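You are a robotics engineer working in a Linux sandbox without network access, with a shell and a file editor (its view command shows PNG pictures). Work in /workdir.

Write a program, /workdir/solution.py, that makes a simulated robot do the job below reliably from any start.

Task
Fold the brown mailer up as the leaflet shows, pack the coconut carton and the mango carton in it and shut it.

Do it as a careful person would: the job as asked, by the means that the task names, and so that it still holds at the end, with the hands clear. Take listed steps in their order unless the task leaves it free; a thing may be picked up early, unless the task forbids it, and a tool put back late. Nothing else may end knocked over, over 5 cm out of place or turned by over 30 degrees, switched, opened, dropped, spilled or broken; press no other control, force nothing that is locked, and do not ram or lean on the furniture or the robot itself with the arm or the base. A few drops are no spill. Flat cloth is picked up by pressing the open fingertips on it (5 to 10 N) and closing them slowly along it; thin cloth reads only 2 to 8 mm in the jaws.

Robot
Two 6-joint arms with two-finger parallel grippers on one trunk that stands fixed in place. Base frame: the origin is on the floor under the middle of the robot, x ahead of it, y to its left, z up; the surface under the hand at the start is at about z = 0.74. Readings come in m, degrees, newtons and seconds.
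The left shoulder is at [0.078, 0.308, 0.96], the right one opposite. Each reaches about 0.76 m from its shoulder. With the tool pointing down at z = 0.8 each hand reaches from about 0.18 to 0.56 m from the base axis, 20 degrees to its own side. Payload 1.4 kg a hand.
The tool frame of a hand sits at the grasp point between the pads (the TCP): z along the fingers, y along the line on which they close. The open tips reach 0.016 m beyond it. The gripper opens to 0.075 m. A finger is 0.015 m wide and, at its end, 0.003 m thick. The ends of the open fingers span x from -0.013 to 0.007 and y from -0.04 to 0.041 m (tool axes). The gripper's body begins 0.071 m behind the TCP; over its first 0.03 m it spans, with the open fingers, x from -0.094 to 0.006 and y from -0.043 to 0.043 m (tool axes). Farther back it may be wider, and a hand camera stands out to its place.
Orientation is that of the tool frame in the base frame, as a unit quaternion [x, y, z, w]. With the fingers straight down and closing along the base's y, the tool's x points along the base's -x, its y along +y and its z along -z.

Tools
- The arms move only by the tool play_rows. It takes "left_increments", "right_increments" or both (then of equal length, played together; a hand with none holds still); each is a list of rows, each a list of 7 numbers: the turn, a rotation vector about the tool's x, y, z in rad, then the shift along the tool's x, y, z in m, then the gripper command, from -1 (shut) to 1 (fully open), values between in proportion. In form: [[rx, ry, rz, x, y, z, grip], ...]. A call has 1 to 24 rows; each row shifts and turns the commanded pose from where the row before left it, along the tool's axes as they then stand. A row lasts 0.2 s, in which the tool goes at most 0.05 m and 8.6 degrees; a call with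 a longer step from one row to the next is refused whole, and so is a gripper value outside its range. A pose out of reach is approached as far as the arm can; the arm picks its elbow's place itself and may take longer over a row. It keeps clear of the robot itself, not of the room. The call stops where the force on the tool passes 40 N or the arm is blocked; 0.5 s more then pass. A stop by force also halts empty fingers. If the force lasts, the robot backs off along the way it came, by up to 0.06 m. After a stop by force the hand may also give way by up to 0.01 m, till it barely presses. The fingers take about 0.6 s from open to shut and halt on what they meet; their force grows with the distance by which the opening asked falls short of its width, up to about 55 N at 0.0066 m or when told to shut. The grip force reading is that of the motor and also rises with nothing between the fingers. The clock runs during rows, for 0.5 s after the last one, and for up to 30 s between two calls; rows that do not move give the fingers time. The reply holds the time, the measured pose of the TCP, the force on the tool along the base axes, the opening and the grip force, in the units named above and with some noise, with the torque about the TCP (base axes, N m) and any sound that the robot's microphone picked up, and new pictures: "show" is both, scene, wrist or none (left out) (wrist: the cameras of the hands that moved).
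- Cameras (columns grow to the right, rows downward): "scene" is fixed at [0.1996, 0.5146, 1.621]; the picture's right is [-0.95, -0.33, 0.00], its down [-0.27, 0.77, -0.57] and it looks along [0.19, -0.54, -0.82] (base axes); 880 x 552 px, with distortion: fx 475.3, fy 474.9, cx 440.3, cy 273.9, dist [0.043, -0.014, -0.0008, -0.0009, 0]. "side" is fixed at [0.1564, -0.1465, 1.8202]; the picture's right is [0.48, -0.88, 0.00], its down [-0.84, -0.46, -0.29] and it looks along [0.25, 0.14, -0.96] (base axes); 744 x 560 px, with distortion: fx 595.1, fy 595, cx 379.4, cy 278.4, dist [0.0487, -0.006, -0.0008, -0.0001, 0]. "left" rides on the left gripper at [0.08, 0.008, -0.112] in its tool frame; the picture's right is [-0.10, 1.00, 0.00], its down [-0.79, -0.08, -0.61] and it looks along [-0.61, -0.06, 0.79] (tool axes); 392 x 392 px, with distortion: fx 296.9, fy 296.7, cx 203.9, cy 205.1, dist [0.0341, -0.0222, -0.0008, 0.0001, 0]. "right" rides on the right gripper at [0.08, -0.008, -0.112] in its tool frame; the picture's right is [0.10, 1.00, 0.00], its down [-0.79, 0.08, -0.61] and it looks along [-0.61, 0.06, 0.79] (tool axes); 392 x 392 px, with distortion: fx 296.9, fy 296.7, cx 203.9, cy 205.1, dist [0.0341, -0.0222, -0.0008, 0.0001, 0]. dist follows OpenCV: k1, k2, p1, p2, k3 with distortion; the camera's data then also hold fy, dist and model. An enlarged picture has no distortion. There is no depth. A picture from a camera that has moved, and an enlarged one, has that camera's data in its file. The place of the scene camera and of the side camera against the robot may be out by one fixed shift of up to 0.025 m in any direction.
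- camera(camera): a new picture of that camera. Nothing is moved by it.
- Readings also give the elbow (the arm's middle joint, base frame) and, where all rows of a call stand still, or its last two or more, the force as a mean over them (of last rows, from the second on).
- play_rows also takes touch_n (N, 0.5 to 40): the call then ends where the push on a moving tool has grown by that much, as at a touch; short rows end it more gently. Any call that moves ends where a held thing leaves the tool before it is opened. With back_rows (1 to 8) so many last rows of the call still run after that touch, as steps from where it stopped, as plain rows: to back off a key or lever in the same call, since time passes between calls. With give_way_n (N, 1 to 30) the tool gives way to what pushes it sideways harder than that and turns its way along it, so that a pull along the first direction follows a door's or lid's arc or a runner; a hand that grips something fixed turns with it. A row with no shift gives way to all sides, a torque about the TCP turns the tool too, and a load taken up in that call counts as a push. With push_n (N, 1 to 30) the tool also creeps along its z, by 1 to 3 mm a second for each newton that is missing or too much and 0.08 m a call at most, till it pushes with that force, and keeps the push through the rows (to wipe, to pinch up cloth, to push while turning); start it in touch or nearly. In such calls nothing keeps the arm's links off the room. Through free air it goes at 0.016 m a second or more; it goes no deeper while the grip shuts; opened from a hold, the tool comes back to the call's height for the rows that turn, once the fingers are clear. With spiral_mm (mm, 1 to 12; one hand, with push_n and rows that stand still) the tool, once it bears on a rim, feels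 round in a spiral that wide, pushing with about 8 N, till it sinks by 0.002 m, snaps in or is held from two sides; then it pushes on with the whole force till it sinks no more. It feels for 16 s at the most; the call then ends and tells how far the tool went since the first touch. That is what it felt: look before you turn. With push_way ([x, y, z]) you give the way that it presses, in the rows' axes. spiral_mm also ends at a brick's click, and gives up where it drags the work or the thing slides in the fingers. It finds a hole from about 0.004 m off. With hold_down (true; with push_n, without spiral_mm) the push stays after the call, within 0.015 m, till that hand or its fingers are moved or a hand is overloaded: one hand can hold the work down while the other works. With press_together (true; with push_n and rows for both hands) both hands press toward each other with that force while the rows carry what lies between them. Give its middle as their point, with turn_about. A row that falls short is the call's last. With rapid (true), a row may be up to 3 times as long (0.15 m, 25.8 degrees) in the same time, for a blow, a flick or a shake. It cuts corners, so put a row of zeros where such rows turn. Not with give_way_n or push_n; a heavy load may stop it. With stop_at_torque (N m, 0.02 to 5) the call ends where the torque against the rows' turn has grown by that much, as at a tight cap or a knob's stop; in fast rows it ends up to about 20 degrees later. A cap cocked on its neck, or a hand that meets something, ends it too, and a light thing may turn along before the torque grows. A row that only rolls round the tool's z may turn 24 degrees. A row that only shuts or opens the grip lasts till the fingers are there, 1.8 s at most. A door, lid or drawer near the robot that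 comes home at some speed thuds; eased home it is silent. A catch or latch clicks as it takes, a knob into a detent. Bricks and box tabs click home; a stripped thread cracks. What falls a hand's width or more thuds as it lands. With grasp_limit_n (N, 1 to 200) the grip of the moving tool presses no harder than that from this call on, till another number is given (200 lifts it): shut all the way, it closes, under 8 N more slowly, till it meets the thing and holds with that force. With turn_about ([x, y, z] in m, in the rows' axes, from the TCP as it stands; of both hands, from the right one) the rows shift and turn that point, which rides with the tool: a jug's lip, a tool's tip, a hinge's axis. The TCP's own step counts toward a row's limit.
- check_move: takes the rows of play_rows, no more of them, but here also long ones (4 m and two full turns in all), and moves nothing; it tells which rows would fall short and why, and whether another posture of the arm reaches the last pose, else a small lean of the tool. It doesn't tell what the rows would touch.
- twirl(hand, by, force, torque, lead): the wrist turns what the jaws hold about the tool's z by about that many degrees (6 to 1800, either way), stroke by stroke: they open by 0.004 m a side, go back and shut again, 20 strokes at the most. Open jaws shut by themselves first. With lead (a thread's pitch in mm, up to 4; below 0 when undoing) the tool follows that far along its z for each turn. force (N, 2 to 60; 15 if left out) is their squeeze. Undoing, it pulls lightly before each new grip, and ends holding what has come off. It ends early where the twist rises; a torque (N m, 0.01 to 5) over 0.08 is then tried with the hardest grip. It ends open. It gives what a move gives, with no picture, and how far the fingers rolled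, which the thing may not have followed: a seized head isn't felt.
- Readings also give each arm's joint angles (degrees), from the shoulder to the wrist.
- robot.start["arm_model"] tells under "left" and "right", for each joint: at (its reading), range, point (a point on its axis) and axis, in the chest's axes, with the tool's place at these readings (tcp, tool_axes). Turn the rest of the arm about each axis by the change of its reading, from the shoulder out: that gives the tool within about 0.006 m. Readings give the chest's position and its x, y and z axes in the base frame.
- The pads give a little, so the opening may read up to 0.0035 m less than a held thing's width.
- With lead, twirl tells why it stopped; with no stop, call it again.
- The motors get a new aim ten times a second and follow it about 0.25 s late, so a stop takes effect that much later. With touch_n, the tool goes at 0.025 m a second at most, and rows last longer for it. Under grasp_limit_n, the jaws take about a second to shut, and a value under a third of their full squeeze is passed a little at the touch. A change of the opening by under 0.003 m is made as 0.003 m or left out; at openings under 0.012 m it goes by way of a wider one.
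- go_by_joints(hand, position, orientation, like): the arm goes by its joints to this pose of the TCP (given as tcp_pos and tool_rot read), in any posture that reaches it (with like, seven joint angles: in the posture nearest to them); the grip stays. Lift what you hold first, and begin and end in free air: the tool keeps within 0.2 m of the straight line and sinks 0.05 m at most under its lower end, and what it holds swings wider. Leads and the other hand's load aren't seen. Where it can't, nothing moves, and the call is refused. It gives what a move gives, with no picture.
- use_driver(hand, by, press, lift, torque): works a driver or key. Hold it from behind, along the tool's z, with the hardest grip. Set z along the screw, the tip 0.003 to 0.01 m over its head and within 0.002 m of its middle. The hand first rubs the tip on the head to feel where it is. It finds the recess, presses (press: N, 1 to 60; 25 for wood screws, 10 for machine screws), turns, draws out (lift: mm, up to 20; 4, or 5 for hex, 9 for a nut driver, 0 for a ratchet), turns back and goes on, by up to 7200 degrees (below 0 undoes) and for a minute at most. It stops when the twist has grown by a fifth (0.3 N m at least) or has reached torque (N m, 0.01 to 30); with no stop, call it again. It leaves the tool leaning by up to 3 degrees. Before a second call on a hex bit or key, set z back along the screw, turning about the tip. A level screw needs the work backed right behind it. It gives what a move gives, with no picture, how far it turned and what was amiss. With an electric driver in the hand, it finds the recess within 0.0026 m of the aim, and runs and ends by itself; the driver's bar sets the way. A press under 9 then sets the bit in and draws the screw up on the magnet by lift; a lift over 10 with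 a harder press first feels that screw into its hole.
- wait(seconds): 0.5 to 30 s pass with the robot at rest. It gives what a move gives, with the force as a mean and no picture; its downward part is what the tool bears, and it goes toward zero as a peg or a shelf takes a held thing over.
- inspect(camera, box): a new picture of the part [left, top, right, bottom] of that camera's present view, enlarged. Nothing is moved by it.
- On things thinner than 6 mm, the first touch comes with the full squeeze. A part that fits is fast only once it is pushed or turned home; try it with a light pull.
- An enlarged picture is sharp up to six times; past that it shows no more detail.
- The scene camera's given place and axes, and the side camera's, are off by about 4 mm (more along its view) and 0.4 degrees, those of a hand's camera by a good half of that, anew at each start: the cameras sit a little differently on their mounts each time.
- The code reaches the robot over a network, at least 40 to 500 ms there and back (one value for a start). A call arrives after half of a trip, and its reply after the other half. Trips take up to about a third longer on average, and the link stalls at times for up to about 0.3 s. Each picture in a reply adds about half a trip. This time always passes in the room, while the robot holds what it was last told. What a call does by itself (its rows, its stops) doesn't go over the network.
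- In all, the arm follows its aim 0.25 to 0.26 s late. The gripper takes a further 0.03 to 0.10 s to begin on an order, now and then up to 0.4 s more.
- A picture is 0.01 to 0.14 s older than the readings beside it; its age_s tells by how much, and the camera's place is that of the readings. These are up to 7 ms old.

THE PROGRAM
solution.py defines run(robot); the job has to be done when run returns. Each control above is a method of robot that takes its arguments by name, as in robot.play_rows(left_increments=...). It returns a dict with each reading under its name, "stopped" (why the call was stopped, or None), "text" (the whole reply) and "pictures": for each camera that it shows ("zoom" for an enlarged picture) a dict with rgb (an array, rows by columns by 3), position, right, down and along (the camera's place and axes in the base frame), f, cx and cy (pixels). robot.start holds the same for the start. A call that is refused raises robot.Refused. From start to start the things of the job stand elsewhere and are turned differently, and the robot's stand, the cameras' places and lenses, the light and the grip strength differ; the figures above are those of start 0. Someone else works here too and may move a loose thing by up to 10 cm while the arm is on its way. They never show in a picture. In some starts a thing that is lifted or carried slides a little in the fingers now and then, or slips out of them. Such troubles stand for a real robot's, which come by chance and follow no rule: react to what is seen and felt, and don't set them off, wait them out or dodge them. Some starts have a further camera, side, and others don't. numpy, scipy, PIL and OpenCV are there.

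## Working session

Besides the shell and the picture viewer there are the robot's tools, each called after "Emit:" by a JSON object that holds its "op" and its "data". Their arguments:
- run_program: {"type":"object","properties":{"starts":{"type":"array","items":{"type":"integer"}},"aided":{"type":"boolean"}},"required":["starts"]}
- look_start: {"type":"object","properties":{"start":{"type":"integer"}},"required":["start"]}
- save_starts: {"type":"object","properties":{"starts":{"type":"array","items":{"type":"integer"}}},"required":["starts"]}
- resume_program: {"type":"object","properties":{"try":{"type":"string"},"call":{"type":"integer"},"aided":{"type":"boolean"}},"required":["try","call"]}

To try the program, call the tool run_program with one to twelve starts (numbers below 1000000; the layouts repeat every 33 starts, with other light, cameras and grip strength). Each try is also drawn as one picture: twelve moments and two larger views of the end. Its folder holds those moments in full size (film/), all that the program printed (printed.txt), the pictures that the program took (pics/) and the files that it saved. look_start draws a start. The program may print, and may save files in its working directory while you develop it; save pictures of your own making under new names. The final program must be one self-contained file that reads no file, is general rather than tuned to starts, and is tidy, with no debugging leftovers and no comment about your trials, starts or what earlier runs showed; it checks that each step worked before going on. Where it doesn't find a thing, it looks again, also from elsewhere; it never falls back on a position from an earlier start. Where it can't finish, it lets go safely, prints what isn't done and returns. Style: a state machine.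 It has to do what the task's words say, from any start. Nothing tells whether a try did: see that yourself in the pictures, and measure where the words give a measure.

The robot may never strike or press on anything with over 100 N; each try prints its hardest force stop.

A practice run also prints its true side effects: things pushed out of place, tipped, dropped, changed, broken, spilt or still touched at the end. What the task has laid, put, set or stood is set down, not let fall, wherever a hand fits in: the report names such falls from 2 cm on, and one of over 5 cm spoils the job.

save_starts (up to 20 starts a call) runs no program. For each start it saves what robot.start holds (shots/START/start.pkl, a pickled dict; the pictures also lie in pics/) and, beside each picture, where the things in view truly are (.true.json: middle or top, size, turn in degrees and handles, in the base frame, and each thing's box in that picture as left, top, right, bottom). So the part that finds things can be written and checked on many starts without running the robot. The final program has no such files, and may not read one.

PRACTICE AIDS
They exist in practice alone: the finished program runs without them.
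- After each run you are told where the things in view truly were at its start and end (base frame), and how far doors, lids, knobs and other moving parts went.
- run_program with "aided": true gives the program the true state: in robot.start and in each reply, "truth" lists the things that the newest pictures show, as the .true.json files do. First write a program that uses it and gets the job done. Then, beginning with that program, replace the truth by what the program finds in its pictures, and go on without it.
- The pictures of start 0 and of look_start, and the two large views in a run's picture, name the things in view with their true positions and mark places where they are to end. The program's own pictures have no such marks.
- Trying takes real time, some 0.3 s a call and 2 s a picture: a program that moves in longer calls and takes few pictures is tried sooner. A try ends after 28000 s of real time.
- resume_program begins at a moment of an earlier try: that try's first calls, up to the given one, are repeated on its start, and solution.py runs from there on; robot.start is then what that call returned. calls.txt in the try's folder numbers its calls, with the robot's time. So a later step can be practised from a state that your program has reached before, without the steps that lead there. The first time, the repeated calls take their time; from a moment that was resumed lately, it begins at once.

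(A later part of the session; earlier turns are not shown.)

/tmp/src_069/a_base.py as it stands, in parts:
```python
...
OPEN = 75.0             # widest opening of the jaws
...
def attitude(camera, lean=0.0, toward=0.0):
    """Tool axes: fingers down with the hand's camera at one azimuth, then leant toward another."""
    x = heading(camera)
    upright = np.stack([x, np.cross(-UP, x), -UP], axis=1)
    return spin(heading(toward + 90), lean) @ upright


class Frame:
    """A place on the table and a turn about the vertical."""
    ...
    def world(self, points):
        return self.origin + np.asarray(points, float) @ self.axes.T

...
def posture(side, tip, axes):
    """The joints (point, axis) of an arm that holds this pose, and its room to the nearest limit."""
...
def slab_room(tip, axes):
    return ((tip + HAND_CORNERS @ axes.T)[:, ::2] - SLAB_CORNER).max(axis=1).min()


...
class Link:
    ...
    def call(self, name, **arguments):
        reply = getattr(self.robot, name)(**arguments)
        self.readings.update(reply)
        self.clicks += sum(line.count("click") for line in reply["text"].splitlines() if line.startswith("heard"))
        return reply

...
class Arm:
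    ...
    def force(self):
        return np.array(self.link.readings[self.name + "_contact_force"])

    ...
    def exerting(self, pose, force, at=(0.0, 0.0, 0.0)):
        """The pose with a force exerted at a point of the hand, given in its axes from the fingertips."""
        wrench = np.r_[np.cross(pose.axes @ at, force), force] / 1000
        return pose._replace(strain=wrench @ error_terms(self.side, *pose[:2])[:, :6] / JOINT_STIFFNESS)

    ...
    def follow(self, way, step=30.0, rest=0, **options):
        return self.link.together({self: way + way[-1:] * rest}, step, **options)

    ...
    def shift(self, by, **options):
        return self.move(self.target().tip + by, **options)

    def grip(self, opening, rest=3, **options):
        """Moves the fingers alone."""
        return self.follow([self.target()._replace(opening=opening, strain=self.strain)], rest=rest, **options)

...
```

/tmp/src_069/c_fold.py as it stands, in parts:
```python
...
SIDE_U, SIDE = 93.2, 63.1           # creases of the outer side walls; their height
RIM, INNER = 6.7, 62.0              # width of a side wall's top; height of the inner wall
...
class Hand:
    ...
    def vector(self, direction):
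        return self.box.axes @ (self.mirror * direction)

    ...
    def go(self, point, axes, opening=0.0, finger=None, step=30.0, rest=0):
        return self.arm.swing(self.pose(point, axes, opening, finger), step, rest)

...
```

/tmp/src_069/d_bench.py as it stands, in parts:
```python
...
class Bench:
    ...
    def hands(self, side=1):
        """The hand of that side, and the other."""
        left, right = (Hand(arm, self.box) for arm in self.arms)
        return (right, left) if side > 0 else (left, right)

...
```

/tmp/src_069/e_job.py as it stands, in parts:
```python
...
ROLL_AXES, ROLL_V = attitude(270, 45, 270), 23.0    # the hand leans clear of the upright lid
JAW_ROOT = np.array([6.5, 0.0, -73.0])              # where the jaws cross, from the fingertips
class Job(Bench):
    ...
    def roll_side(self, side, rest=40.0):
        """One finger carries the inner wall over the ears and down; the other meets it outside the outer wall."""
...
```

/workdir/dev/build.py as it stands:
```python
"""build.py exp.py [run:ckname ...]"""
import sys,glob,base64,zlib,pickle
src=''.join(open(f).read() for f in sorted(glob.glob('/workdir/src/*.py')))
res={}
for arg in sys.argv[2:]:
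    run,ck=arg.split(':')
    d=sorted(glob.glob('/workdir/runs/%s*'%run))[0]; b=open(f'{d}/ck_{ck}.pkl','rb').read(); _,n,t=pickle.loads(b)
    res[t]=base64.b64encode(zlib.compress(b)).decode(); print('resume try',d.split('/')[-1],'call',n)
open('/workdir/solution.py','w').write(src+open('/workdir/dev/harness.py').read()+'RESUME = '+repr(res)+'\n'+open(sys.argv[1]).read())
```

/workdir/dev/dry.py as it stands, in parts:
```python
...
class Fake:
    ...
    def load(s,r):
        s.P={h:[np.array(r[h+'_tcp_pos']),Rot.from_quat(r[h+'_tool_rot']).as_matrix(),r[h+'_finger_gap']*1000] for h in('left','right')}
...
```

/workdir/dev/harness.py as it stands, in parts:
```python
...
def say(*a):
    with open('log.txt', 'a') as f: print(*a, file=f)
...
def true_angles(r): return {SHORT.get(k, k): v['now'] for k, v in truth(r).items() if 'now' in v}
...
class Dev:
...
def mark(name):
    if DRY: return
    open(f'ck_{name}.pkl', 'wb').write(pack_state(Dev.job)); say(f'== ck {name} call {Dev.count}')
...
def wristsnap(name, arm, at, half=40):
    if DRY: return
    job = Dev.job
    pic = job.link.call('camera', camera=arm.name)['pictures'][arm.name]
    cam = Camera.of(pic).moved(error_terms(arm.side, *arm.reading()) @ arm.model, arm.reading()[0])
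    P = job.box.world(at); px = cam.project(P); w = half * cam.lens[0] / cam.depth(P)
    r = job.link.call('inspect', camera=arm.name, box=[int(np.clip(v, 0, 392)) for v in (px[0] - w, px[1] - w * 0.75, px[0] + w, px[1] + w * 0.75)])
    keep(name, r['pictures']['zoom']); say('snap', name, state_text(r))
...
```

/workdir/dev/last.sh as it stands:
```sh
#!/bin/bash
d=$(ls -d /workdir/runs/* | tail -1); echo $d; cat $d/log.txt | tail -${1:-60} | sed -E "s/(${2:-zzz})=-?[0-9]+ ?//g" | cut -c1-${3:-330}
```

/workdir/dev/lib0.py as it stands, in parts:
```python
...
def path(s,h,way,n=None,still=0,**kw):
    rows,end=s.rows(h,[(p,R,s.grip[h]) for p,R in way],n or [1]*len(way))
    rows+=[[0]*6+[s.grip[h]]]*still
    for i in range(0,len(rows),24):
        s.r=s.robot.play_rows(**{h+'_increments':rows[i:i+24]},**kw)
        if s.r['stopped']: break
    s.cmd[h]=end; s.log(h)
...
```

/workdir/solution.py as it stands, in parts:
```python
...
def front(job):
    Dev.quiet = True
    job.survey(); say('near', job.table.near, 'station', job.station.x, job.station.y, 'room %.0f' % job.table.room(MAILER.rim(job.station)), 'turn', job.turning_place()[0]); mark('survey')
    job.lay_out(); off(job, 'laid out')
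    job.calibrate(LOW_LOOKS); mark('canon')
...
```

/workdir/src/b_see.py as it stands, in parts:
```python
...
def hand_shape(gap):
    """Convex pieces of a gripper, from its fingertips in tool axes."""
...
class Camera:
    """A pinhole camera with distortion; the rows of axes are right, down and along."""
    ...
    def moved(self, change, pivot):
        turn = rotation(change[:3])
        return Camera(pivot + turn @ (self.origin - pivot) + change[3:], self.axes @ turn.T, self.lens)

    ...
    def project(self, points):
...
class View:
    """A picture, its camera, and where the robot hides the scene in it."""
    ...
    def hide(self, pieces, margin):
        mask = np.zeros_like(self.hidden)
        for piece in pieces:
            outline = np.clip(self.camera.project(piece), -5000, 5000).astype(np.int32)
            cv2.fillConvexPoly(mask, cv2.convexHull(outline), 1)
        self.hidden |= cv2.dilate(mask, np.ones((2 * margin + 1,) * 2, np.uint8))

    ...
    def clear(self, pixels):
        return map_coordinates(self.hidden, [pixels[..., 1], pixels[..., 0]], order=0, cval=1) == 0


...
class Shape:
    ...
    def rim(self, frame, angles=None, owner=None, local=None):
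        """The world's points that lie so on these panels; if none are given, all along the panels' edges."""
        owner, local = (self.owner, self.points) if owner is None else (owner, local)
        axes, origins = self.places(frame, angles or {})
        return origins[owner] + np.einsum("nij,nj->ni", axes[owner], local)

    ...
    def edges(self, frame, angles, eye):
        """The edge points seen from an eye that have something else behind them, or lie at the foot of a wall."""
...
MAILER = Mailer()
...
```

```bash
cd /workdir/runs; python - <<'E'
import pickle
o=pickle.load(open('069_start28/out.pkl','rb'))
for t in o['sides_1']['truth']: print(t)
E
f(){ echo "=== $1"; awk -F'[# ]' -v a=$2 -v b=$3 '$2>=a && $2<=b' 069_start$1/full.txt | sed -E 's/\[[-0-9 /]+\]//' | cut -c1-170; }; f 30 396 410; f 28 434 443; grep -h -B4 -A1 click 05[0-7]*/full.txt | cut -c1-200 | tail -24
```

```text
{'name': 'brown mailer', 'centre': [0.362, 0.002, 0.741], 'size': [0.186, 0.113, 0.003], 'yaw': -95.0, 'tilt': 0, 'foot_top_z': [0.74, 0.743]}
{'name': 'coconut carton', 'centre': [0.505, 0.393, 0.75], 'size': [0.108, 0.046, 0.021], 'yaw': -143.0, 'tilt': 0, 'foot_top_z': [0.74, 0.761]}
{'name': 'brown mailer inside', 'top': [0.366, 0.002, 0.743], 'size': [0.142, 0.086], 'yaw': -95.0}
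{'name': 'mango carton', 'centre': [0.457, -0.381, 0.75], 'size': [0.108, 0.046, 0.021], 'yaw': 0.0, 'tilt': 0, 'foot_top_z': [0.74, 0.761]}
{'name': 'brown mailer left lid wing', 'centre': [0.431, 0.102, 0.86], 'handles': [[0.433, 0.124, 0.871]], 'moves': 'turns', 'axis': [0.05, 0.0, 1.0], 'pivot': [0.429, 0.079, 0.858], 'now': 0.1, 'shut_open': [90.0, 0.0]}
{'name': 'brown mailer left wall top', 'centre': [0.37, 0.092, 0.805], 'moves': 'turns', 'axis': [1.0, -0.08, 0.0], 'pivot': [0.37, 0.095, 0.804], 'now': 89.6, 'shut_open': [90.0, 0.0]}
{'name': 'brown mailer left outer wall', 'centre': [0.37, 0.095, 0.773], 'moves': 'turns', 'axis': [1.0, -0.08, 0.0], 'pivot': [0.37, 0.095, 0.741], 'now': 89.5, 'shut_open': [90.0, 0.0]}
{'name': 'brown mailer left inner wall', 'centre': [0.369, 0.088, 0.774], 'handles': [[0.369, 0.088, 0.75]], 'moves': 'turns', 'axis': [1.0, -0.08, 0.0], 'pivot': [0.369, 0.089, 0.805], 'now': 89.7, 'shut_open': [90.0, 0.0]}
{'name': 'brown mailer left back ear', 'centre': [0.402, 0.089, 0.772], 'handles': [[0.382, 0.091, 0.769]], 'moves': 'turns', 'axis': [0.02, 0.0, 1.0], 'pivot': [0.427, 0.087, 0.774], 'now': 89.5, 'shut_open': [90.0, 0.0]}
{'name': 'brown mailer left front ear', 'centre': [0.285, 0.124, 0.742], 'handles': [[0.291, 0.143, 0.742]], 'moves': 'turns', 'axis': [1.0, -0.08, -0.01], 'pivot': [0.281, 0.099, 0.742], 'now': 0.3, 'shut_open': [90.0, 0.0]}
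{'name': 'brown mailer right lid wing', 'centre': [0.414, -0.108, 0.86], 'handles': [[0.412, -0.131, 0.871]], 'moves': 'turns', 'axis': [-0.05, 0.0, -1.0], 'pivot': [0.415, -0.085, 0.858], 'now': 0.1, 'shut_open': [90.0, 0.0]}
{'name': 'brown mailer lid', 'centre': [0.422, -0.003, 0.859], 'moves': 'turns', 'axis': [-0.08, -1.0, 0.0], 'pivot': [0.42, -0.003, 0.804], 'now': -1.7, 'shut_open': [90.0, 0.0]}
{'name': 'brown mailer tuck flap', 'centre': [0.427, -0.003, 0.942], 'handles': [[0.428, -0.004, 0.962]], 'moves': 'turns', 'axis': [-0.08, -1.0, 0.0], 'pivot': [0.425, -0.003, 0.914], 'now': -0.7, 'shut_open': [90.0, 0.0]}
{'name': 'brown mailer right wall top', 'centre': [0.355, -0.088, 0.805], 'moves': 'turns', 'axis': [-1.0, 0.08, 0.0], 'pivot': [0.355, -0.092, 0.804], 'now': 89.1, 'shut_open': [90.0, 0.0]}
{'name': 'brown mailer back wall', 'centre': [0.419, -0.003, 0.773], 'moves': 'turns', 'axis': [-0.08, -1.0, 0.0], 'pivot': [0.419, -0.003, 0.741], 'now': 89.0, 'shut_open': [90.0, 0.0]}
{'name': 'brown mailer right outer wall', 'centre': [0.355, -0.091, 0.773], 'moves': 'turns', 'axis': [-1.0, 0.08, 0.0], 'pivot': [0.355, -0.091, 0.741], 'now': 89.5, 'shut_open': [90.0, 0.0]}
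=== 30
#396 862s r tip 74 24 52 |e -1 1 1 |F 1 -0 3 |g 58   back=82 beL=74 beR=93 feL=100 feR=98 inR=34 outR=90 topR=82
#397 863s r tip 74 23 39 |e -1 -0 -0 |F -0 0 4 |g 45   back=82 beL=74 beR=94 feL=100 feR=94 front=85 inR=51 outR=90 topR=82
#398 864s r tip 78 22 28 |e -1 -1 -1 |F -0 -0 3 |g 35   back=82 beL=74 beR=94 feL=100 feR=95 front=85 inR=68 outR=91 topR=81
#399 865s r tip 83 22 22 |e -1 -1 -1 |F -1 -1 3 |g 24   beL=74 beR=92 feL=100 feR=93 front=85 inR=84 outR=90 topR=80
#400 866s r tip 87 23 21 |e -3 -0 3 |F -1 -3 5 |g 16   back=82 beL=74 beR=90 feL=100 feR=90 inR=98 outR=89 topR=74
#401 868s r tip 89 23 21 |e -1 0 3 |F -1 -1 4 |g 9   back=82 beL=74 beR=90 feL=100 feR=90 inR=111 outR=90 topR=69
#402 869s r tip 89 23 21 |e -1 0 3 |F -1 -1 4 |g 9   back=82 beL=74 beR=90 feL=100 feR=90 inR=111 outR=90 topR=69
#403 871s r tip 90 23 19 |e -0 0 1 |F 0 -5 13 |g 9   back=82 beL=74 beR=90 feL=100 feR=90 inR=111 outR=90 topR=69
#404 872s r tip 90 23 19 |e 0 0 1 |F 2 -7 19 |g 9   back=82 beL=74 beR=90 feL=100 feR=90 inR=110 outR=90 topR=70
#405 873s r tip 91 22 16 |e 2 -1 -2 |F 2 -11 26 |g 9   back=82 beL=74 beR=90 feL=100 feR=90 inR=110 outR=90 topR=70
#406 874s r tip 92 21 14 |e 3 -2 -4 |F 2 -10 26 |g 9   back=82 beL=74 beR=90 feL=100 feR=90 inR=109 outR=90 topR=71
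#407 876s r tip 93 21 13 |e 3 -2 -5 |F 1 -11 27 |g 9   back=83 beL=74 beR=90 feL=100 feR=90 inR=108 outR=90 topR=72
#408 877s r tip 93 22 12 |e 3 -1 -6 |F 3 -12 32 |g 9   back=83 beL=74 beR=90 feL=100 feR=90 inR=106 outR=90 topR=74
#409 878s r tip 93 22 12 |e 3 -1 -6 |F 2 -10 29 |g 9   back=83 beL=74 beR=90 feL=100 feR=90 inR=105 outR=90 topR=75
#410 879s r tip 93 22 12 |e 3 -1 -6 |F 0 -7 26 |g 9   back=83 beL=74 beR=90 feL=100 feR=90 inR=105 outR=90 topR=76
=== 28
#434 957s l tip -85 28 26 |e 5 5 3 |F -0 1 1 |g 20   back=87 beL=90 beR=90 inL=79 inR=90 outL=90 outR=90 topL=86 topR=90
#435 958s l tip -85 28 26 |e 5 5 3 |F -0 0 2 |g 20   back=87 beL=90 beR=90 inL=80 inR=90 outL=90 outR=90 topL=85 topR=90
#436 960s l tip -88 26 28 |e 2 3 -0 |F 1 1 -2 |g 18   back=87 beL=89 beR=90 inL=89 inR=90 outL=89 outR=90 topL=80 topR=90
#437 962s l tip -91 25 27 |e -1 2 -1 |F -0 0 -1 |g 9   back=87 beL=90 beR=90 inL=110 inR=90 outL=90 outR=90 topL=70 topR=90
#438 963s l tip -91 25 27 |e -1 2 -1 |F 0 1 -1 |g 9   back=87 beL=90 beR=90 inL=110 inR=90 outL=90 outR=90 topL=70 topR=90
#439 965s l tip -92 26 18 |e -2 3 0 |F -0 -3 10 |g 10 heard: click, click  back=87 beL=90 beR=90 inL=98 inR=90 outL=90 outR=90 topL=82 topR=90
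#440 966s l tip -94 21 12 |e -4 -2 -6 |F 0 -1 14 |g 14   back=88 beL=90 beR=90 inL=92 inR=90 outL=90 outR=90 topL=88 topR=90
#441 968s l tip -94 20 11 |e -4 -3 -7 |F -1 -3 23 |g 14   back=88 beL=90 beR=90 inL=90 inR=90 outL=90 outR=90 topL=90 topR=90
#442 969s l tip -94 21 12 |e -4 -2 -6 |F -1 -1 10 |g 14   back=88 beL=90 beR=90 inL=90 inR=90 outL=90 outR=90 topL=90 topR=90
#443 971s l tip -91 20 12 |e -2 -3 -6 |F 1 1 10 |g 9   back=88 beL=90 beR=90 inL=90 inR=90 outL=90 outR=90 topL=91 topR=90
#401 810s l tip -94 32 25 |e -4 6 3 |F -2 6 4 |g 9 |O -0 -5 6  [401 12 4 -86/2] back=82 beL=90 beR=90 feL=90 feR=90 inL=110 inR=109 outL=90 outR=90 topL=70 topR=71
#402 811s l tip -94 32 25 |e -4 6 3 |F -3 4 0 |g 9 |O 1 -4 7  [401 12 4 -86/2] back=83 beL=90 beR=90 feL=90 feR=90 inL=109 inR=109 outL=90 outR=90 topL=71 topR=71
#403 812s l tip -94 32 25 |e -4 6 3 |F -4 4 0 |g 9 |O 1 -6 6  [401 12 4 -86/2] back=83 beL=90 beR=90 feL=90 feR=90 inL=109 inR=109 outL=90 outR=90 topL=71 topR=71
#404 814s l tip -94 32 23 |e -4 6 4 |F -3 -1 12 |g 9  [401 12 3 -86/2] back=83 beL=90 beR=90 feL=90 feR=90 inL=104 inR=110 outL=90 outR=90 topL=76 topR=70
#405 815s l tip -93 33 22 |e -3 7 6 |F -5 -2 18 |g 10 heard: click, click [400 11 2 -87/1] back=83 beL=90 beR=90 feL=90 feR=90 inL=100 inR=111 outL=90 outR=90 topL=80 topR=69
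#406 817s l tip -92 34 21 |e -3 8 8 |F -6 -7 22 |g 10  [400 11 2 -87/1] back=84 beL=90 beR=90 feL=90 feR=90 inL=94 inR=111 outL=90 outR=90 topL=86 topR=69
--
#329 675s r tip 94 17 19 |e 4 -6 2 |F -2 1 0 |g 9  [376 -2 1 -91/0] back=86 beL=74 beR=90 feL=85 feR=90 inR=110 outR=90 topR=70
#330 676s r tip 94 17 19 |e 5 -6 2 |F -2 2 1 |g 9  [376 -2 1 -91/0] back=86 beL=74 beR=90 feL=85 feR=90 inR=110 outR=90 topR=70
#331 678s r tip 94 16 18 |e 4 -7 1 |F -3 2 2 |g 9  [376 -2 1 -91/0] back=86 beL=74 beR=90 feL=85 feR=90 inR=110 outR=90 topR=71
#332 679s r tip 95 15 17 |e 5 -8 -0 |F -2 -1 9 |g 9  [376 -2 1 -91/0] back=86 beL=74 beR=90 feL=85 feR=90 inR=106 outR=90 topR=75
#333 681s r tip 95 14 14 |e 6 -9 -3 |F -1 -1 11 |g 10 heard: click, click [376 -2 1 -91/0] back=86 beL=74 beR=90 feL=85 feR=90 inR=100 outR=90 topR=81
#334 682s r tip 98 10 9 |e 8 -13 -8 |F -1 0 14 |g 15  [376 -2 2 -91/0] back=86 beL=74 beR=90 feL=85 feR=90 inR=95 outR=90 topR=86
--
#382 777s l tip -84 30 23 |e 6 7 5 |F -3 -12 22 |g 22 |O -1 4 12  [378 -6 2 -93/0] back=86 beL=90 feL=90 feR=90 front=91 inL=77 inR=90 outL=90 outR=90 topL=87 topR=90
#383 779s l tip -84 30 25 |e 6 7 2 |F -1 -3 6 |g 19 |O 2 2 11  [378 -6 2 -93/0] back=86 beL=90 feL=90 feR=90 front=91 inL=88 inR=90 outL=90 outR=90 topL=79 topR=90
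#384 781s l tip -89 30 25 |e 1 7 2 |F 2 -0 4 |g 9 |O 0 1 11  [378 -6 2 -93/0] back=86 beL=90 feL=90 feR=90 front=91 inL=109 inR=90 outL=90 outR=90 topL=71 topR=90
#385 782s l tip -89 29 25 |e 1 6 2 |F -1 -1 4 |g 9 |O 1 0 10  [378 -6 2 -93/0] back=86 beL=90 feL=90 feR=90 front=91 inL=108 inR=90 outL=90 outR=90 topL=72 topR=90
#386 784s l tip -89 29 17 |e 1 6 -1 |F -1 -1 10 |g 10 |O 1 1 11 heard: click, click [378 -6 2 -93/0] back=88 beL=90 feL=90 feR=90 front=91 inL=100 inR=90 outL=90 outR=90 topL=81 topR=90
#387 785s l tip -91 26 14 |e -1 3 -4 |F 0 -1 13 |g 14 |O 1 -0 9  [378 -5 2 -92/0] back=89 beL=91 feL=90 feR=90 front=91 inL=95 inR=90 outL=90 outR=90 topL=85 topR=90
```

```bash
cd /workdir; cat > /tmp/e2.py <<'E'
def fine(job, label):
    r = job.link.call('wait', seconds=0.5); a = true_angles(r)
    say(label, ' '.join('%s=%.1f' % (k, a[k]) for k in ('outR', 'topR', 'inR', 'front', 'back', 'feR', 'beR') if k in a), 'gap %.2f grasp %.1f' % (job.arms[1].gap(), r['right_grasp_force']), 'F', job.arms[1].force(), 'clicks', job.link.clicks)
def experiment(job):
    Dev.quiet = True
    job.hands(1)[0].go([130, -30, 150], attitude(270, 30, 270), 75)
    job.roll_side(1, 39); fine(job, 'rolled'); mark('rolled')
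    hand = job.hands(1)[0]; arm = hand.arm
    def bear(force, opening, height=18, du=0, fv=0.15, **k):
        pose = hand.pose([SIDE_U - RIM / 2 + du, ROLL_V, height], ROLL_AXES, opening)
        arm.follow([arm.exerting(pose, force * hand.vector([0, fv, -1]), JAW_ROOT)], step=6, rest=2, **k)
    bear(4, 16); fine(job, 'bear4')
    arm.grip(0, 4, grasp_limit_n=25); fine(job, 'squeezed')
    arm.grip(0, 1, grasp_limit_n=8); fine(job, 'limit8')
    bear(16, 0); fine(job, 'bear16'); bear(22, 0); fine(job, 'bear22')
    for gap in (12.5, 14, 16):
        bear(22, gap); fine(job, 'gap %d' % gap)
        if job.link.clicks: return
    bear(22, 0, grasp_limit_n=4); arm.grip(0, 8); fine(job, 'limit4')
    for du in (3, -3, 6, -6, 0):
        bear(22, 0, du=du); fine(job, 'du %d' % du)
        if job.link.clicks: return
    for fv in (0.5, -0.2):
        bear(22, 0, fv=fv); fine(job, 'fv %.1f' % fv)
        if job.link.clicks: return
    arm.grip(0, 4, grasp_limit_n=200); fine(job, 'hard')
    arm.grip(0, 4, grasp_limit_n=8)
    left = job.hands(-1)[0]
    left.arm.grip(46); left.arm.shift(left.vector([5, -30, 80])); fine(job, 'left off')
    bear(28, 0); fine(job, 'bear28')
    left.go([110, -5, 60], attitude(0, 25, 0), OPEN, rest=2)
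    for v in (-30, 30): wristsnap('tab%d' % v, left.arm, [86, v, 5], 25)
    wristsnap('all', left.arm, [86, 0, 30], 90)
E
python dev/build.py /tmp/e2.py 069_start6:back
```

```text
resume try 069_start6 call 403
```

Emit:
{"op": "resume_program", "data": {"try": "069_start6", "call": 403, "aided": true}}

```text
start 6: the program ran to its end; ended at 979 s after 61 calls; force stops 0; side effects: mailer right side is still touched; mailer right inner is still touched; mailer right roll is still touched; picture: runs/070_start6/film.png
truly, at the start (base frame, m): brown mailer middle [0.478, 0.199, 0.741], turned 95.0 degrees; coconut carton middle [0.647, 0.502, 0.75], turned 132.0 degrees; brown mailer inside top [0.474, 0.198, 0.743], turned 95.0 degrees; mango carton middle [0.552, -0.139, 0.75], turned -28.0 degrees; brown mailer right lid wing middle [0.295, 0.289, 0.741], turned to 0.0 degrees (shut 90.0, open 0.0); brown mailer right back ear middle [0.382, 0.306, 0.741], turned to 0.0 degrees (shut 90.0, open 0.0); brown mailer right inner wall middle [0.461, 0.392, 0.741], turned to 0.0 degrees (shut 90.0, open 0.0); brown mailer right wall top middle [0.464, 0.358, 0.741], turned to 0.0 degrees (shut 90.0, open 0.0); brown mailer right outer wall middle [0.467, 0.323, 0.741], turned to -0.0 degrees (shut 90.0, open 0.0); brown mailer tuck flap middle [0.222, 0.177, 0.741], turned to -0.0 degrees (shut 90.0, open 0.0); brown mailer lid middle [0.304, 0.184, 0.741], turned to -0.0 degrees (shut 90.0, open 0.0)
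truly, at the end (base frame, m): brown mailer middle [0.406, -0.004, 0.742], turned -87.0 degrees; coconut carton middle [0.462, 0.495, 0.75], turned 171.0 degrees; brown mailer inside top [0.41, -0.004, 0.743], turned -87.0 degrees; mango carton middle [0.46, -0.374, 0.75], turned -1.0 degrees; brown mailer right outer wall middle [0.411, -0.097, 0.773], turned to 89.9 degrees (shut 90.0, open 0.0); brown mailer right inner wall middle [0.411, -0.091, 0.776], turned to 108.2 degrees (shut 90.0, open 0.0); brown mailer right back ear middle [0.446, -0.092, 0.775], turned to 89.5 degrees (shut 90.0, open 0.0); brown mailer right wall top middle [0.411, -0.094, 0.806], turned to 71.9 degrees (shut 90.0, open 0.0); brown mailer right front ear middle [0.38, -0.096, 0.771], turned to 89.5 degrees (shut 90.0, open 0.0); brown mailer left front ear middle [0.369, 0.084, 0.772], turned to 88.9 degrees (shut 90.0, open 0.0); brown mailer left back ear middle [0.436, 0.096, 0.775], turned to 72.4 degrees (shut 90.0, open 0.0); brown mailer left outer wall middle [0.398, 0.121, 0.742], turned to 0.2 degrees (shut 90.0, open 0.0); brown mailer left wall top middle [0.396, 0.156, 0.742], turned to -0.1 degrees (shut 90.0, open 0.0); brown mailer left lid wing middle [0.471, 0.105, 0.859], turned to 0.6 degrees (shut 90.0, open 0.0); brown mailer back wall middle [0.466, 0.0, 0.773], turned to 82.7 degrees (shut 90.0, open 0.0); brown mailer left inner wall middle [0.394, 0.19, 0.742], turned to -0.0 degrees (shut 90.0, open 0.0)
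truly, parts that move: brown mailer right lid wing turns from 90 (shut) to 0 (open) degrees: 0 at the start, 0 to 0.1 on the way, 0 at the end; brown mailer right back ear turns from 90 (shut) to 0 (open) degrees: 0 at the start, 0 to 149.5 on the way, 89.5 at the end; brown mailer right inner wall turns from 90 (shut) to 0 (open) degrees: 0 at the start, 0 to 112.1 on the way, 108.2 at the end; brown mailer right wall top turns from 90 (shut) to 0 (open) degrees: 0 at the start, -0.1 to 96.7 on the way, 71.9 at the end; brown mailer right outer wall turns from 90 (shut) to 0 (open) degrees: -0 at the start, -0 to 90.5 on the way, 89.9 at the end; brown mailer tuck flap turns from 90 (shut) to 0 (open) degrees: -0 at the start, -0 to 0.1 on the way, 0.1 at the end; brown mailer lid turns from 90 (shut) to 0 (open) degrees: -0 at the start, -0.1 to -0 on the way, -0.1 at the end; brown mailer back wall turns from 90 (shut) to 0 (open) degrees: -0 at the start, -0 to 85.6 on the way, 82.7 at the end
```

```bash
cd /workdir; dev/last.sh 40
```

```text
/workdir/runs/070_start6
rolled outR=88.9 topR=83.7 inR=80.2 back=85.2 feR=89.5 beR=89.4 gap 25.30 grasp 0.2 F [0.9 0.8 2.6] clicks 0
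== ck rolled call 416
bear4 outR=89.7 topR=76.4 inR=93.4 back=85.2 feR=89.5 beR=89.5 gap 17.80 grasp 7.9 F [-4.1 -0.3  8.6] clicks 0
squeezed outR=90.1 topR=67.9 inR=112.1 back=85.4 feR=89.6 beR=89.6 gap 8.60 grasp 39.6 F [-1.2  0.2  6.4] clicks 0
limit8 outR=90.1 topR=67.9 inR=112.1 back=85.4 feR=89.6 beR=89.6 gap 8.60 grasp 39.3 F [-1.8  0.5  6.9] clicks 0
bear16 outR=90.1 topR=68.0 inR=112.0 back=85.4 feR=89.6 beR=89.6 gap 8.60 grasp 39.2 F [-2.5 -0.9 12.3] clicks 0
bear22 outR=90.3 topR=68.3 inR=111.7 back=85.5 feR=89.8 beR=89.8 gap 8.60 grasp 39.6 F [-5.3 -2.9 17. ] clicks 0
gap 12 outR=89.8 topR=69.9 inR=108.1 back=85.4 feR=89.5 beR=89.5 gap 12.50 grasp 0.2 F [-1.8 -0.9 12.6] clicks 0
gap 14 outR=89.8 topR=69.9 inR=108.0 back=85.4 feR=89.5 beR=89.5 gap 12.50 grasp 0.1 F [-1.1 -1.6 12.4] clicks 0
gap 16 outR=89.8 topR=70.0 inR=107.8 back=85.4 feR=89.5 beR=89.5 gap 15.60 grasp 0.1 F [-0.5 -0.1 12. ] clicks 0
limit4 outR=90.4 topR=68.8 inR=109.3 back=85.4 feR=90.0 beR=90.0 gap 10.60 grasp 6.2 F [ 0.4  0.8 13.2] clicks 0
du 3 outR=89.9 topR=69.3 inR=109.4 back=85.4 feR=89.6 beR=89.5 gap 10.10 grasp 4.5 F [0.7 1.2 5.3] clicks 0
du -3 outR=90.4 topR=68.7 inR=110.1 back=85.4 feR=90.0 beR=90.2 gap 10.30 grasp 6.1 F [-2.8 -5.  14.6] clicks 0
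du 6 outR=89.9 topR=69.3 inR=109.6 back=85.4 feR=89.6 beR=89.5 gap 10.10 grasp 3.4 F [2.  2.8 6.1] clicks 0
du -6 outR=90.5 topR=68.6 inR=110.3 back=85.3 feR=90.2 beR=90.7 gap 10.80 grasp 7.7 F [-2.7 -5.8 20.5] clicks 0
du 0 outR=89.9 topR=69.3 inR=109.6 back=85.0 feR=89.5 beR=89.5 gap 10.10 grasp 3.4 F [-0.6  0.5 11.1] clicks 0
fv 0.5 outR=89.9 topR=70.9 inR=109.1 back=85.1 feR=89.6 beR=89.6 gap 9.70 grasp 1.3 F [0.  3.4 1.1] clicks 0
fv -0.2 outR=90.0 topR=71.6 inR=108.5 back=85.4 feR=89.6 beR=89.6 gap 8.80 grasp 31.5 F [-0.2 -2.6 17.6] clicks 0
hard outR=90.1 topR=71.9 inR=108.3 back=85.4 feR=89.6 beR=89.6 gap 8.80 grasp 31.8 F [ 0.1 -0.3 17.9] clicks 0
left off outR=89.9 topR=71.9 inR=108.3 front=91.0 back=82.6 feR=89.5 beR=89.5 gap 8.80 grasp 32.3 F [ 0.9 -0.1 17.4] clicks 0
bear28 outR=89.9 topR=71.9 inR=108.3 front=91.0 back=82.6 feR=89.5 beR=89.5 gap 8.80 grasp 32.4 F [-0.8  0.9 12.7] clicks 0
snap tab-30 [406 -4 2 -87/0] back=83 beL=72 beR=90 feL=89 feR=90 inR=108 outR=90 topR=72
snap tab30 [406 -4 2 -87/0] back=83 beL=72 beR=90 feL=89 feR=90 inR=108 outR=90 topR=72
snap all [406 -4 2 -87/0] back=83 beL=72 beR=90 feL=89 feR=90 inR=108 outR=90 topR=72
```

```bash
cd /workdir; cat > /tmp/e2.py <<'E'
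def fine(job, label):
    r = job.link.call('wait', seconds=0.5); a = true_angles(r)
    say(label, ' '.join('%s=%.1f' % (k, a[k]) for k in ('outR', 'topR', 'inR', 'back') if k in a), 'gap %.2f grasp %.1f' % (job.arms[1].gap(), r['right_grasp_force']), 'F', job.arms[1].force(), 'clicks', job.link.clicks)
def experiment(job):
    Dev.quiet = True
    hand = job.hands(1)[0]; arm = hand.arm
    def bear(force, opening, height=18, du=0, fv=0.15, **k):
        pose = hand.pose([SIDE_U - RIM / 2 + du, ROLL_V, height], ROLL_AXES, opening)
        arm.follow([arm.exerting(pose, force * hand.vector([0, fv, -1]), JAW_ROOT)], step=6, rest=2, **k)
    for limit in LIMITS:
        bear(3, 17, 21)
        arm.grip(0, 7, grasp_limit_n=limit); fine(job, 'limit %g' % limit)
        bear(14, 0); fine(job, ' bear14'); bear(26, 0); fine(job, ' bear26')
        if job.link.clicks: break
    bear(26, 14); fine(job, 'open')
    bear(32, 14); fine(job, 'open')
LIMITS = (16, 13, 11, 9, 7, 5)
E
python dev/build.py /tmp/e2.py 070_start6:rolled
```

```text
resume try 070_start6 call 416
```

Emit:
{"op": "resume_program", "data": {"try": "070_start6", "call": 416, "aided": true}}

```text
start 6: the program ran to its end; ended at 933 s after 11 calls; force stops 0; side effects: mailer left back ear is still touched; mailer right roll is still touched; picture: runs/071_start6/film.png
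truly, at the start (base frame, m): brown mailer middle [0.478, 0.199, 0.741], turned 95.0 degrees; coconut carton middle [0.647, 0.502, 0.75], turned 132.0 degrees; brown mailer inside top [0.474, 0.198, 0.743], turned 95.0 degrees; mango carton middle [0.552, -0.139, 0.75], turned -28.0 degrees; brown mailer right lid wing middle [0.295, 0.289, 0.741], turned to 0.0 degrees (shut 90.0, open 0.0); brown mailer right back ear middle [0.382, 0.306, 0.741], turned to 0.0 degrees (shut 90.0, open 0.0); brown mailer right inner wall middle [0.461, 0.392, 0.741], turned to 0.0 degrees (shut 90.0, open 0.0); brown mailer right wall top middle [0.464, 0.358, 0.741], turned to 0.0 degrees (shut 90.0, open 0.0); brown mailer right outer wall middle [0.467, 0.323, 0.741], turned to -0.0 degrees (shut 90.0, open 0.0); brown mailer tuck flap middle [0.222, 0.177, 0.741], turned to -0.0 degrees (shut 90.0, open 0.0); brown mailer lid middle [0.304, 0.184, 0.741], turned to -0.0 degrees (shut 90.0, open 0.0)
truly, at the end (base frame, m): brown mailer middle [0.406, -0.002, 0.742], turned -87.0 degrees; coconut carton middle [0.462, 0.495, 0.75], turned 171.0 degrees; brown mailer inside top [0.41, -0.002, 0.744], turned -87.0 degrees; mango carton middle [0.46, -0.374, 0.75], turned -1.0 degrees; brown mailer right inner wall middle [0.41, -0.089, 0.773], turned to 89.8 degrees (shut 90.0, open 0.0); brown mailer right outer wall middle [0.411, -0.096, 0.773], turned to 89.6 degrees (shut 90.0, open 0.0); brown mailer left back ear middle [0.437, 0.097, 0.775], turned to 71.1 degrees (shut 90.0, open 0.0); brown mailer right back ear middle [0.444, -0.091, 0.774], turned to 89.5 degrees (shut 90.0, open 0.0); brown mailer right wall top middle [0.411, -0.093, 0.805], turned to 90.7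 degrees (shut 90.0, open 0.0); brown mailer right front ear middle [0.38, -0.094, 0.771], turned to 89.5 degrees (shut 90.0, open 0.0); brown mailer left outer wall middle [0.4, 0.123, 0.744], turned to 0.2 degrees (shut 90.0, open 0.0); brown mailer left front ear middle [0.371, 0.086, 0.773], turned to 88.7 degrees (shut 90.0, open 0.0); brown mailer left wall top middle [0.398, 0.157, 0.744], turned to -0.1 degrees (shut 90.0, open 0.0); brown mailer left lid wing middle [0.467, 0.105, 0.861], turned to 0.6 degrees (shut 90.0, open 0.0); brown mailer left inner wall middle [0.397, 0.192, 0.745], turned to -0.0 degrees (shut 90.0, open 0.0); brown mailer back wall middle [0.465, 0.0, 0.774], turned to 85.5 degrees (shut 90.0, open 0.0)
truly, parts that move: brown mailer right lid wing turns from 90 (shut) to 0 (open) degrees: 0 at the start, 0 to 0 on the way, 0 at the end; brown mailer right back ear turns from 90 (shut) to 0 (open) degrees: 0 at the start, 0 to 90.1 on the way, 89.5 at the end; brown mailer right inner wall turns from 90 (shut) to 0 (open) degrees: 0 at the start, 0 to 110.5 on the way, 89.8 at the end; brown mailer right wall top turns from 90 (shut) to 0 (open) degrees: 0 at the start, 0 to 96.7 on the way, 90.7 at the end; brown mailer right outer wall turns from 90 (shut) to 0 (open) degrees: -0 at the start, -0 to 90.4 on the way, 89.6 at the end; brown mailer tuck flap turns from 90 (shut) to 0 (open) degrees: -0 at the start, -0 to -0 on the way, -0 at the end; brown mailer lid turns from 90 (shut) to 0 (open) degrees: -0 at the start, -0 to -0 on the way, -0 at the end; brown mailer left back ear turns from 90 (shut) to 0 (open) degrees: 71.8 at the start, 71 to 71.8 on the way, 71.1 at the end
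```

```bash
cd /workdir; dev/last.sh 40
```

```text
/workdir/runs/071_start6
limit 16 outR=90.0 topR=69.6 inR=110.5 back=85.2 gap 9.00 grasp 11.3 F [ 1.3  1.1 -2. ] clicks 0
 bear14 outR=90.0 topR=79.6 inR=100.7 back=85.3 gap 9.20 grasp 11.5 F [-4.3 -0.6 11.2] clicks 0
#422 927s r tip 90 23 15 |e -0 0 -3 |F 2 -5 16 |g 9 heard: click, click [406 -2 2 -87/0] back=85 beL=71 beR=90 feL=89 feR=90 inR=100 outR=90 topR=80
 bear26 outR=90.3 topR=79.9 inR=100.5 back=85.4 gap 9.20 grasp 12.0 F [-1.8  0.  13.2] clicks 2
open outR=89.9 topR=82.5 inR=96.8 back=85.4 gap 14.30 grasp 0.2 F [ 1.2  1.  12.1] clicks 2
open outR=89.6 topR=90.7 inR=89.8 back=85.4 gap 14.30 grasp 0.4 F [-1.   1.1 18.2] clicks 2
```

```bash
cd /workdir; grep -A3 -h "r tip 1[5-9][0-9] -[0-9] [45][0-9] " runs/069_start{6,30,28}/full.txt | sed -E 's/\[[-0-9 /]+\]//; s/ (fe|be)[LR]=-?[0-9]+//g' | cut -c1-120 | head -14; grep -h "[lr] tip -\?[12][0-9][0-9] -[0-9]* [45][0-9] " runs/069_start{13,19}/full.txt | grep "g 3[23]" | cut -c1-70 | head; cat > /tmp/v4.py <<'E'
import sys; sys.path.insert(0,'/workdir/dev')
from looks import *
p=pickle.load(open('/workdir/runs/069_start6/out.pkl','rb'))['wall_0']; (tip0,axes0),gap,_=p['arms'][1]; v0=View(p); v0.hide(tip0+hand_shape(75)@axes0.T,9); v0.hidden[330:]=1
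box=Frame(378,0,-90)
def view_at(pt,cam,lean=0,toward=0):
    axes=box.axes@attitude(cam,lean,toward); tip=box.world(pt); R=axes@axes0.T
    return Camera(tip+R@(v0.camera.origin-tip0),v0.camera.axes@R.T,v0.camera.lens),min(posture(1,tip,axes)[1],slab_room(tip,axes))
def info(cam,ang,keys):
    e=MAILER.edges(box,ang,cam.origin); px=cam.project(e.points); ok=v0.clear(px)
    ac=cam.project(e.points+e.outward)-px; ac/=np.linalg.norm(ac,axis=1,keepdims=True)
    J=[((cam.project(MAILER.rim(box.moved(*d),ang,e.owner,e.local))-px)*ac).sum(1)[ok] for d in np.eye(3)]
    J+=[((cam.project(MAILER.rim(box,{**ang,k:ang.get(k,0)+1},e.owner,e.local))-px)*ac).sum(1)[ok] for k in keys]
    J=np.array(J); return J@J.T
B={(n,s):90 for n in('outer','rim','inner','front ear','back ear') for s in(1,-1)}; B.update({('front',0):89,('back',0):89})
W={**B,('wing',1):90,('wing',-1):90}
S={'box':(B,[('lid',0),('wing',1)]),'wing':(W,[('lid',0),('wing',1),('wing',-1)]),'tuck':({**W,('tuck',0):60,('lid',0):-6},[('lid',0),('tuck',0)]),'low':({**W,('tuck',0):100,('lid',0):70},[('lid',0),('tuck',0)]),'shut':({**W,('tuck',0):90,('lid',0):88},[('lid',0)])}
C=[((140,-70,140),305),((170,-20,150),5),((200,-20,200),0),((190,-60,200),320),((210,0,120),0,35,0),((200,-30,170),350,30,0),((160,-60,150),310,25,330),((110,-80,200),300),((230,20,200),5,15,0)]
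for c in C:
    cam,room=view_at(*c); out=[]
    for n,(ang,keys) in S.items():
        I=info(cam,ang,keys)+np.eye(3+len(keys))*0.01; out.append(n+' '+' '.join('%.0f'%min(99,x) for x in 10*np.sqrt(np.diag(np.linalg.inv(I)))))
    print(c,'room %.0f'%room,' | '.join(out))
E
python /tmp/v4.py
```

```text
#286 656s r tip 191 -6 40 |e 27 -1 -10 |F 8 1 1 |g 33 |O -1 0 24   front=88 inR=20 topR=16
#287 658s r tip 178 -7 47 |e 13 -2 -3 |F 3 0 -0 |g 32 |O -2 -0 24   front=88 inR=37 topR=16
#288 660s r tip 225 -4 22 |e 2 1 -1 |F -0 -0 0 |g 32 |O -2 1 23   front=88 inR=15 topR=4
#289 662s r tip 229 -3 24 |e 3 2 -3 |F -2 -2 1 |g 32 |O -1 0 24   front=88 inR=15 topR=4
#290 663s r tip 226 -5 25 |e -0 0 -0 |F 1 1 0 |g 32 |O -2 1 23   front=88 inR=15 topR=4
--
#277 623s r tip 186 -7 42 |e 22 -2 -9 |F 5 -0 -0 |g 33 |O -0 -1 24   front=81 inR=15 outR=5 topR=23
#278 625s r tip 176 -7 48 |e 11 -2 -2 |F 3 1 0 |g 33 |O -1 -0 24   front=81 inR=15 topR=40
#279 627s r tip 223 -5 23 |e -0 -0 0 |F -0 -1 1 |g 32 |O -0 1 23   front=81 topR=17
#280 630s r tip 227 -5 25 |e 1 0 -2 |F -0 -1 2 |g 32 |O -2 -0 24   front=81 topR=17
#281 630s r tip 226 -4 26 |e -0 1 0 |F -1 -0 2 |g 32 |O -1 0 24   front=81 topR=17
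--
#256 589s r tip 192 -7 40 |e 28 -2 -10 |F 8 2 2 |g 32 |O 0 0 23   inR=19 topR=15
#257 591s r tip 187 -7 47 |e 22 -2 -3 |F 8 1 4 |g 32 |O -1 -1 22   inR=28 topR=14
#228 496s r tip 213 -6 45 |e -2 -1 2 |F 1 0 1 |g 32 |O -1 1 24  [385 -
#231 505s r tip 173 -3 44 |e 8 2 -8 |F 1 1 -2 |g 32 |O -1 -0 24  [385 
#232 507s r tip 165 -4 51 |e -0 1 -1 |F 1 1 -1 |g 32 |O -1 0 24  [385 
#254 579s r tip 214 -9 44 |e -1 -4 0 |F 1 0 1 |g 32 |O 1 1 23  [402 7 
#257 588s r tip 173 -5 46 |e 8 0 -6 |F 0 0 -1 |g 32 |O -2 0 25  [402 7
#258 590s r tip 168 -5 51 |e 3 0 -1 |F 1 0 -1 |g 32 |O -2 -0 24  [402 
((140, -70, 140), 305) room 29 box 2 1 1 80 59 | wing 2 1 1 3 5 99 | tuck 2 1 1 3 99 | low 2 1 1 2 9 | shut 2 1 1 2
((170, -20, 150), 5) room 27 box 1 1 1 11 15 | wing 1 1 1 2 7 99 | tuck 1 1 1 2 99 | low 2 1 2 2 27 | shut 2 1 1 3
((200, -20, 200), 0) room 17 box 1 1 1 99 99 | wing 1 1 1 3 6 99 | tuck 1 1 1 3 99 | low 1 1 1 3 8 | shut 1 1 1 3
((190, -60, 200), 320) room 17 box 2 1 1 6 17 | wing 2 1 1 2 5 99 | tuck 2 1 1 2 99 | low 1 1 1 2 9 | shut 1 1 1 3
((210, 0, 120), 0, 35, 0) room 33 box 1 1 1 3 99 | wing 1 1 1 2 27 77 | tuck 1 1 1 2 99 | low 1 2 1 1 9 | shut 1 2 1 1
((200, -30, 170), 350, 30, 0) room 31 box 1 1 1 3 5 | wing 1 1 1 2 11 26 | tuck 1 1 1 2 5 | low 1 1 1 1 3 | shut 1 1 1 2
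((160, -60, 150), 310, 25, 330) room 49 box 1 1 1 4 18 | wing 1 1 1 2 4 96 | tuck 1 1 1 2 99 | low 1 1 1 1 6 | shut 1 1 1 1
((110, -80, 200), 300) room 16 box 1 1 1 5 36 | wing 1 1 1 3 3 99 | tuck 1 1 1 3 99 | low 1 1 1 2 17 | shut 1 1 1 2
((230, 20, 200), 5, 15, 0) room 18 box 1 1 1 1 3 | wing 1 1 1 1 8 24 | tuck 1 1 1 2 7 | low 1 2 1 2 13 | shut 1 2 1 2
```

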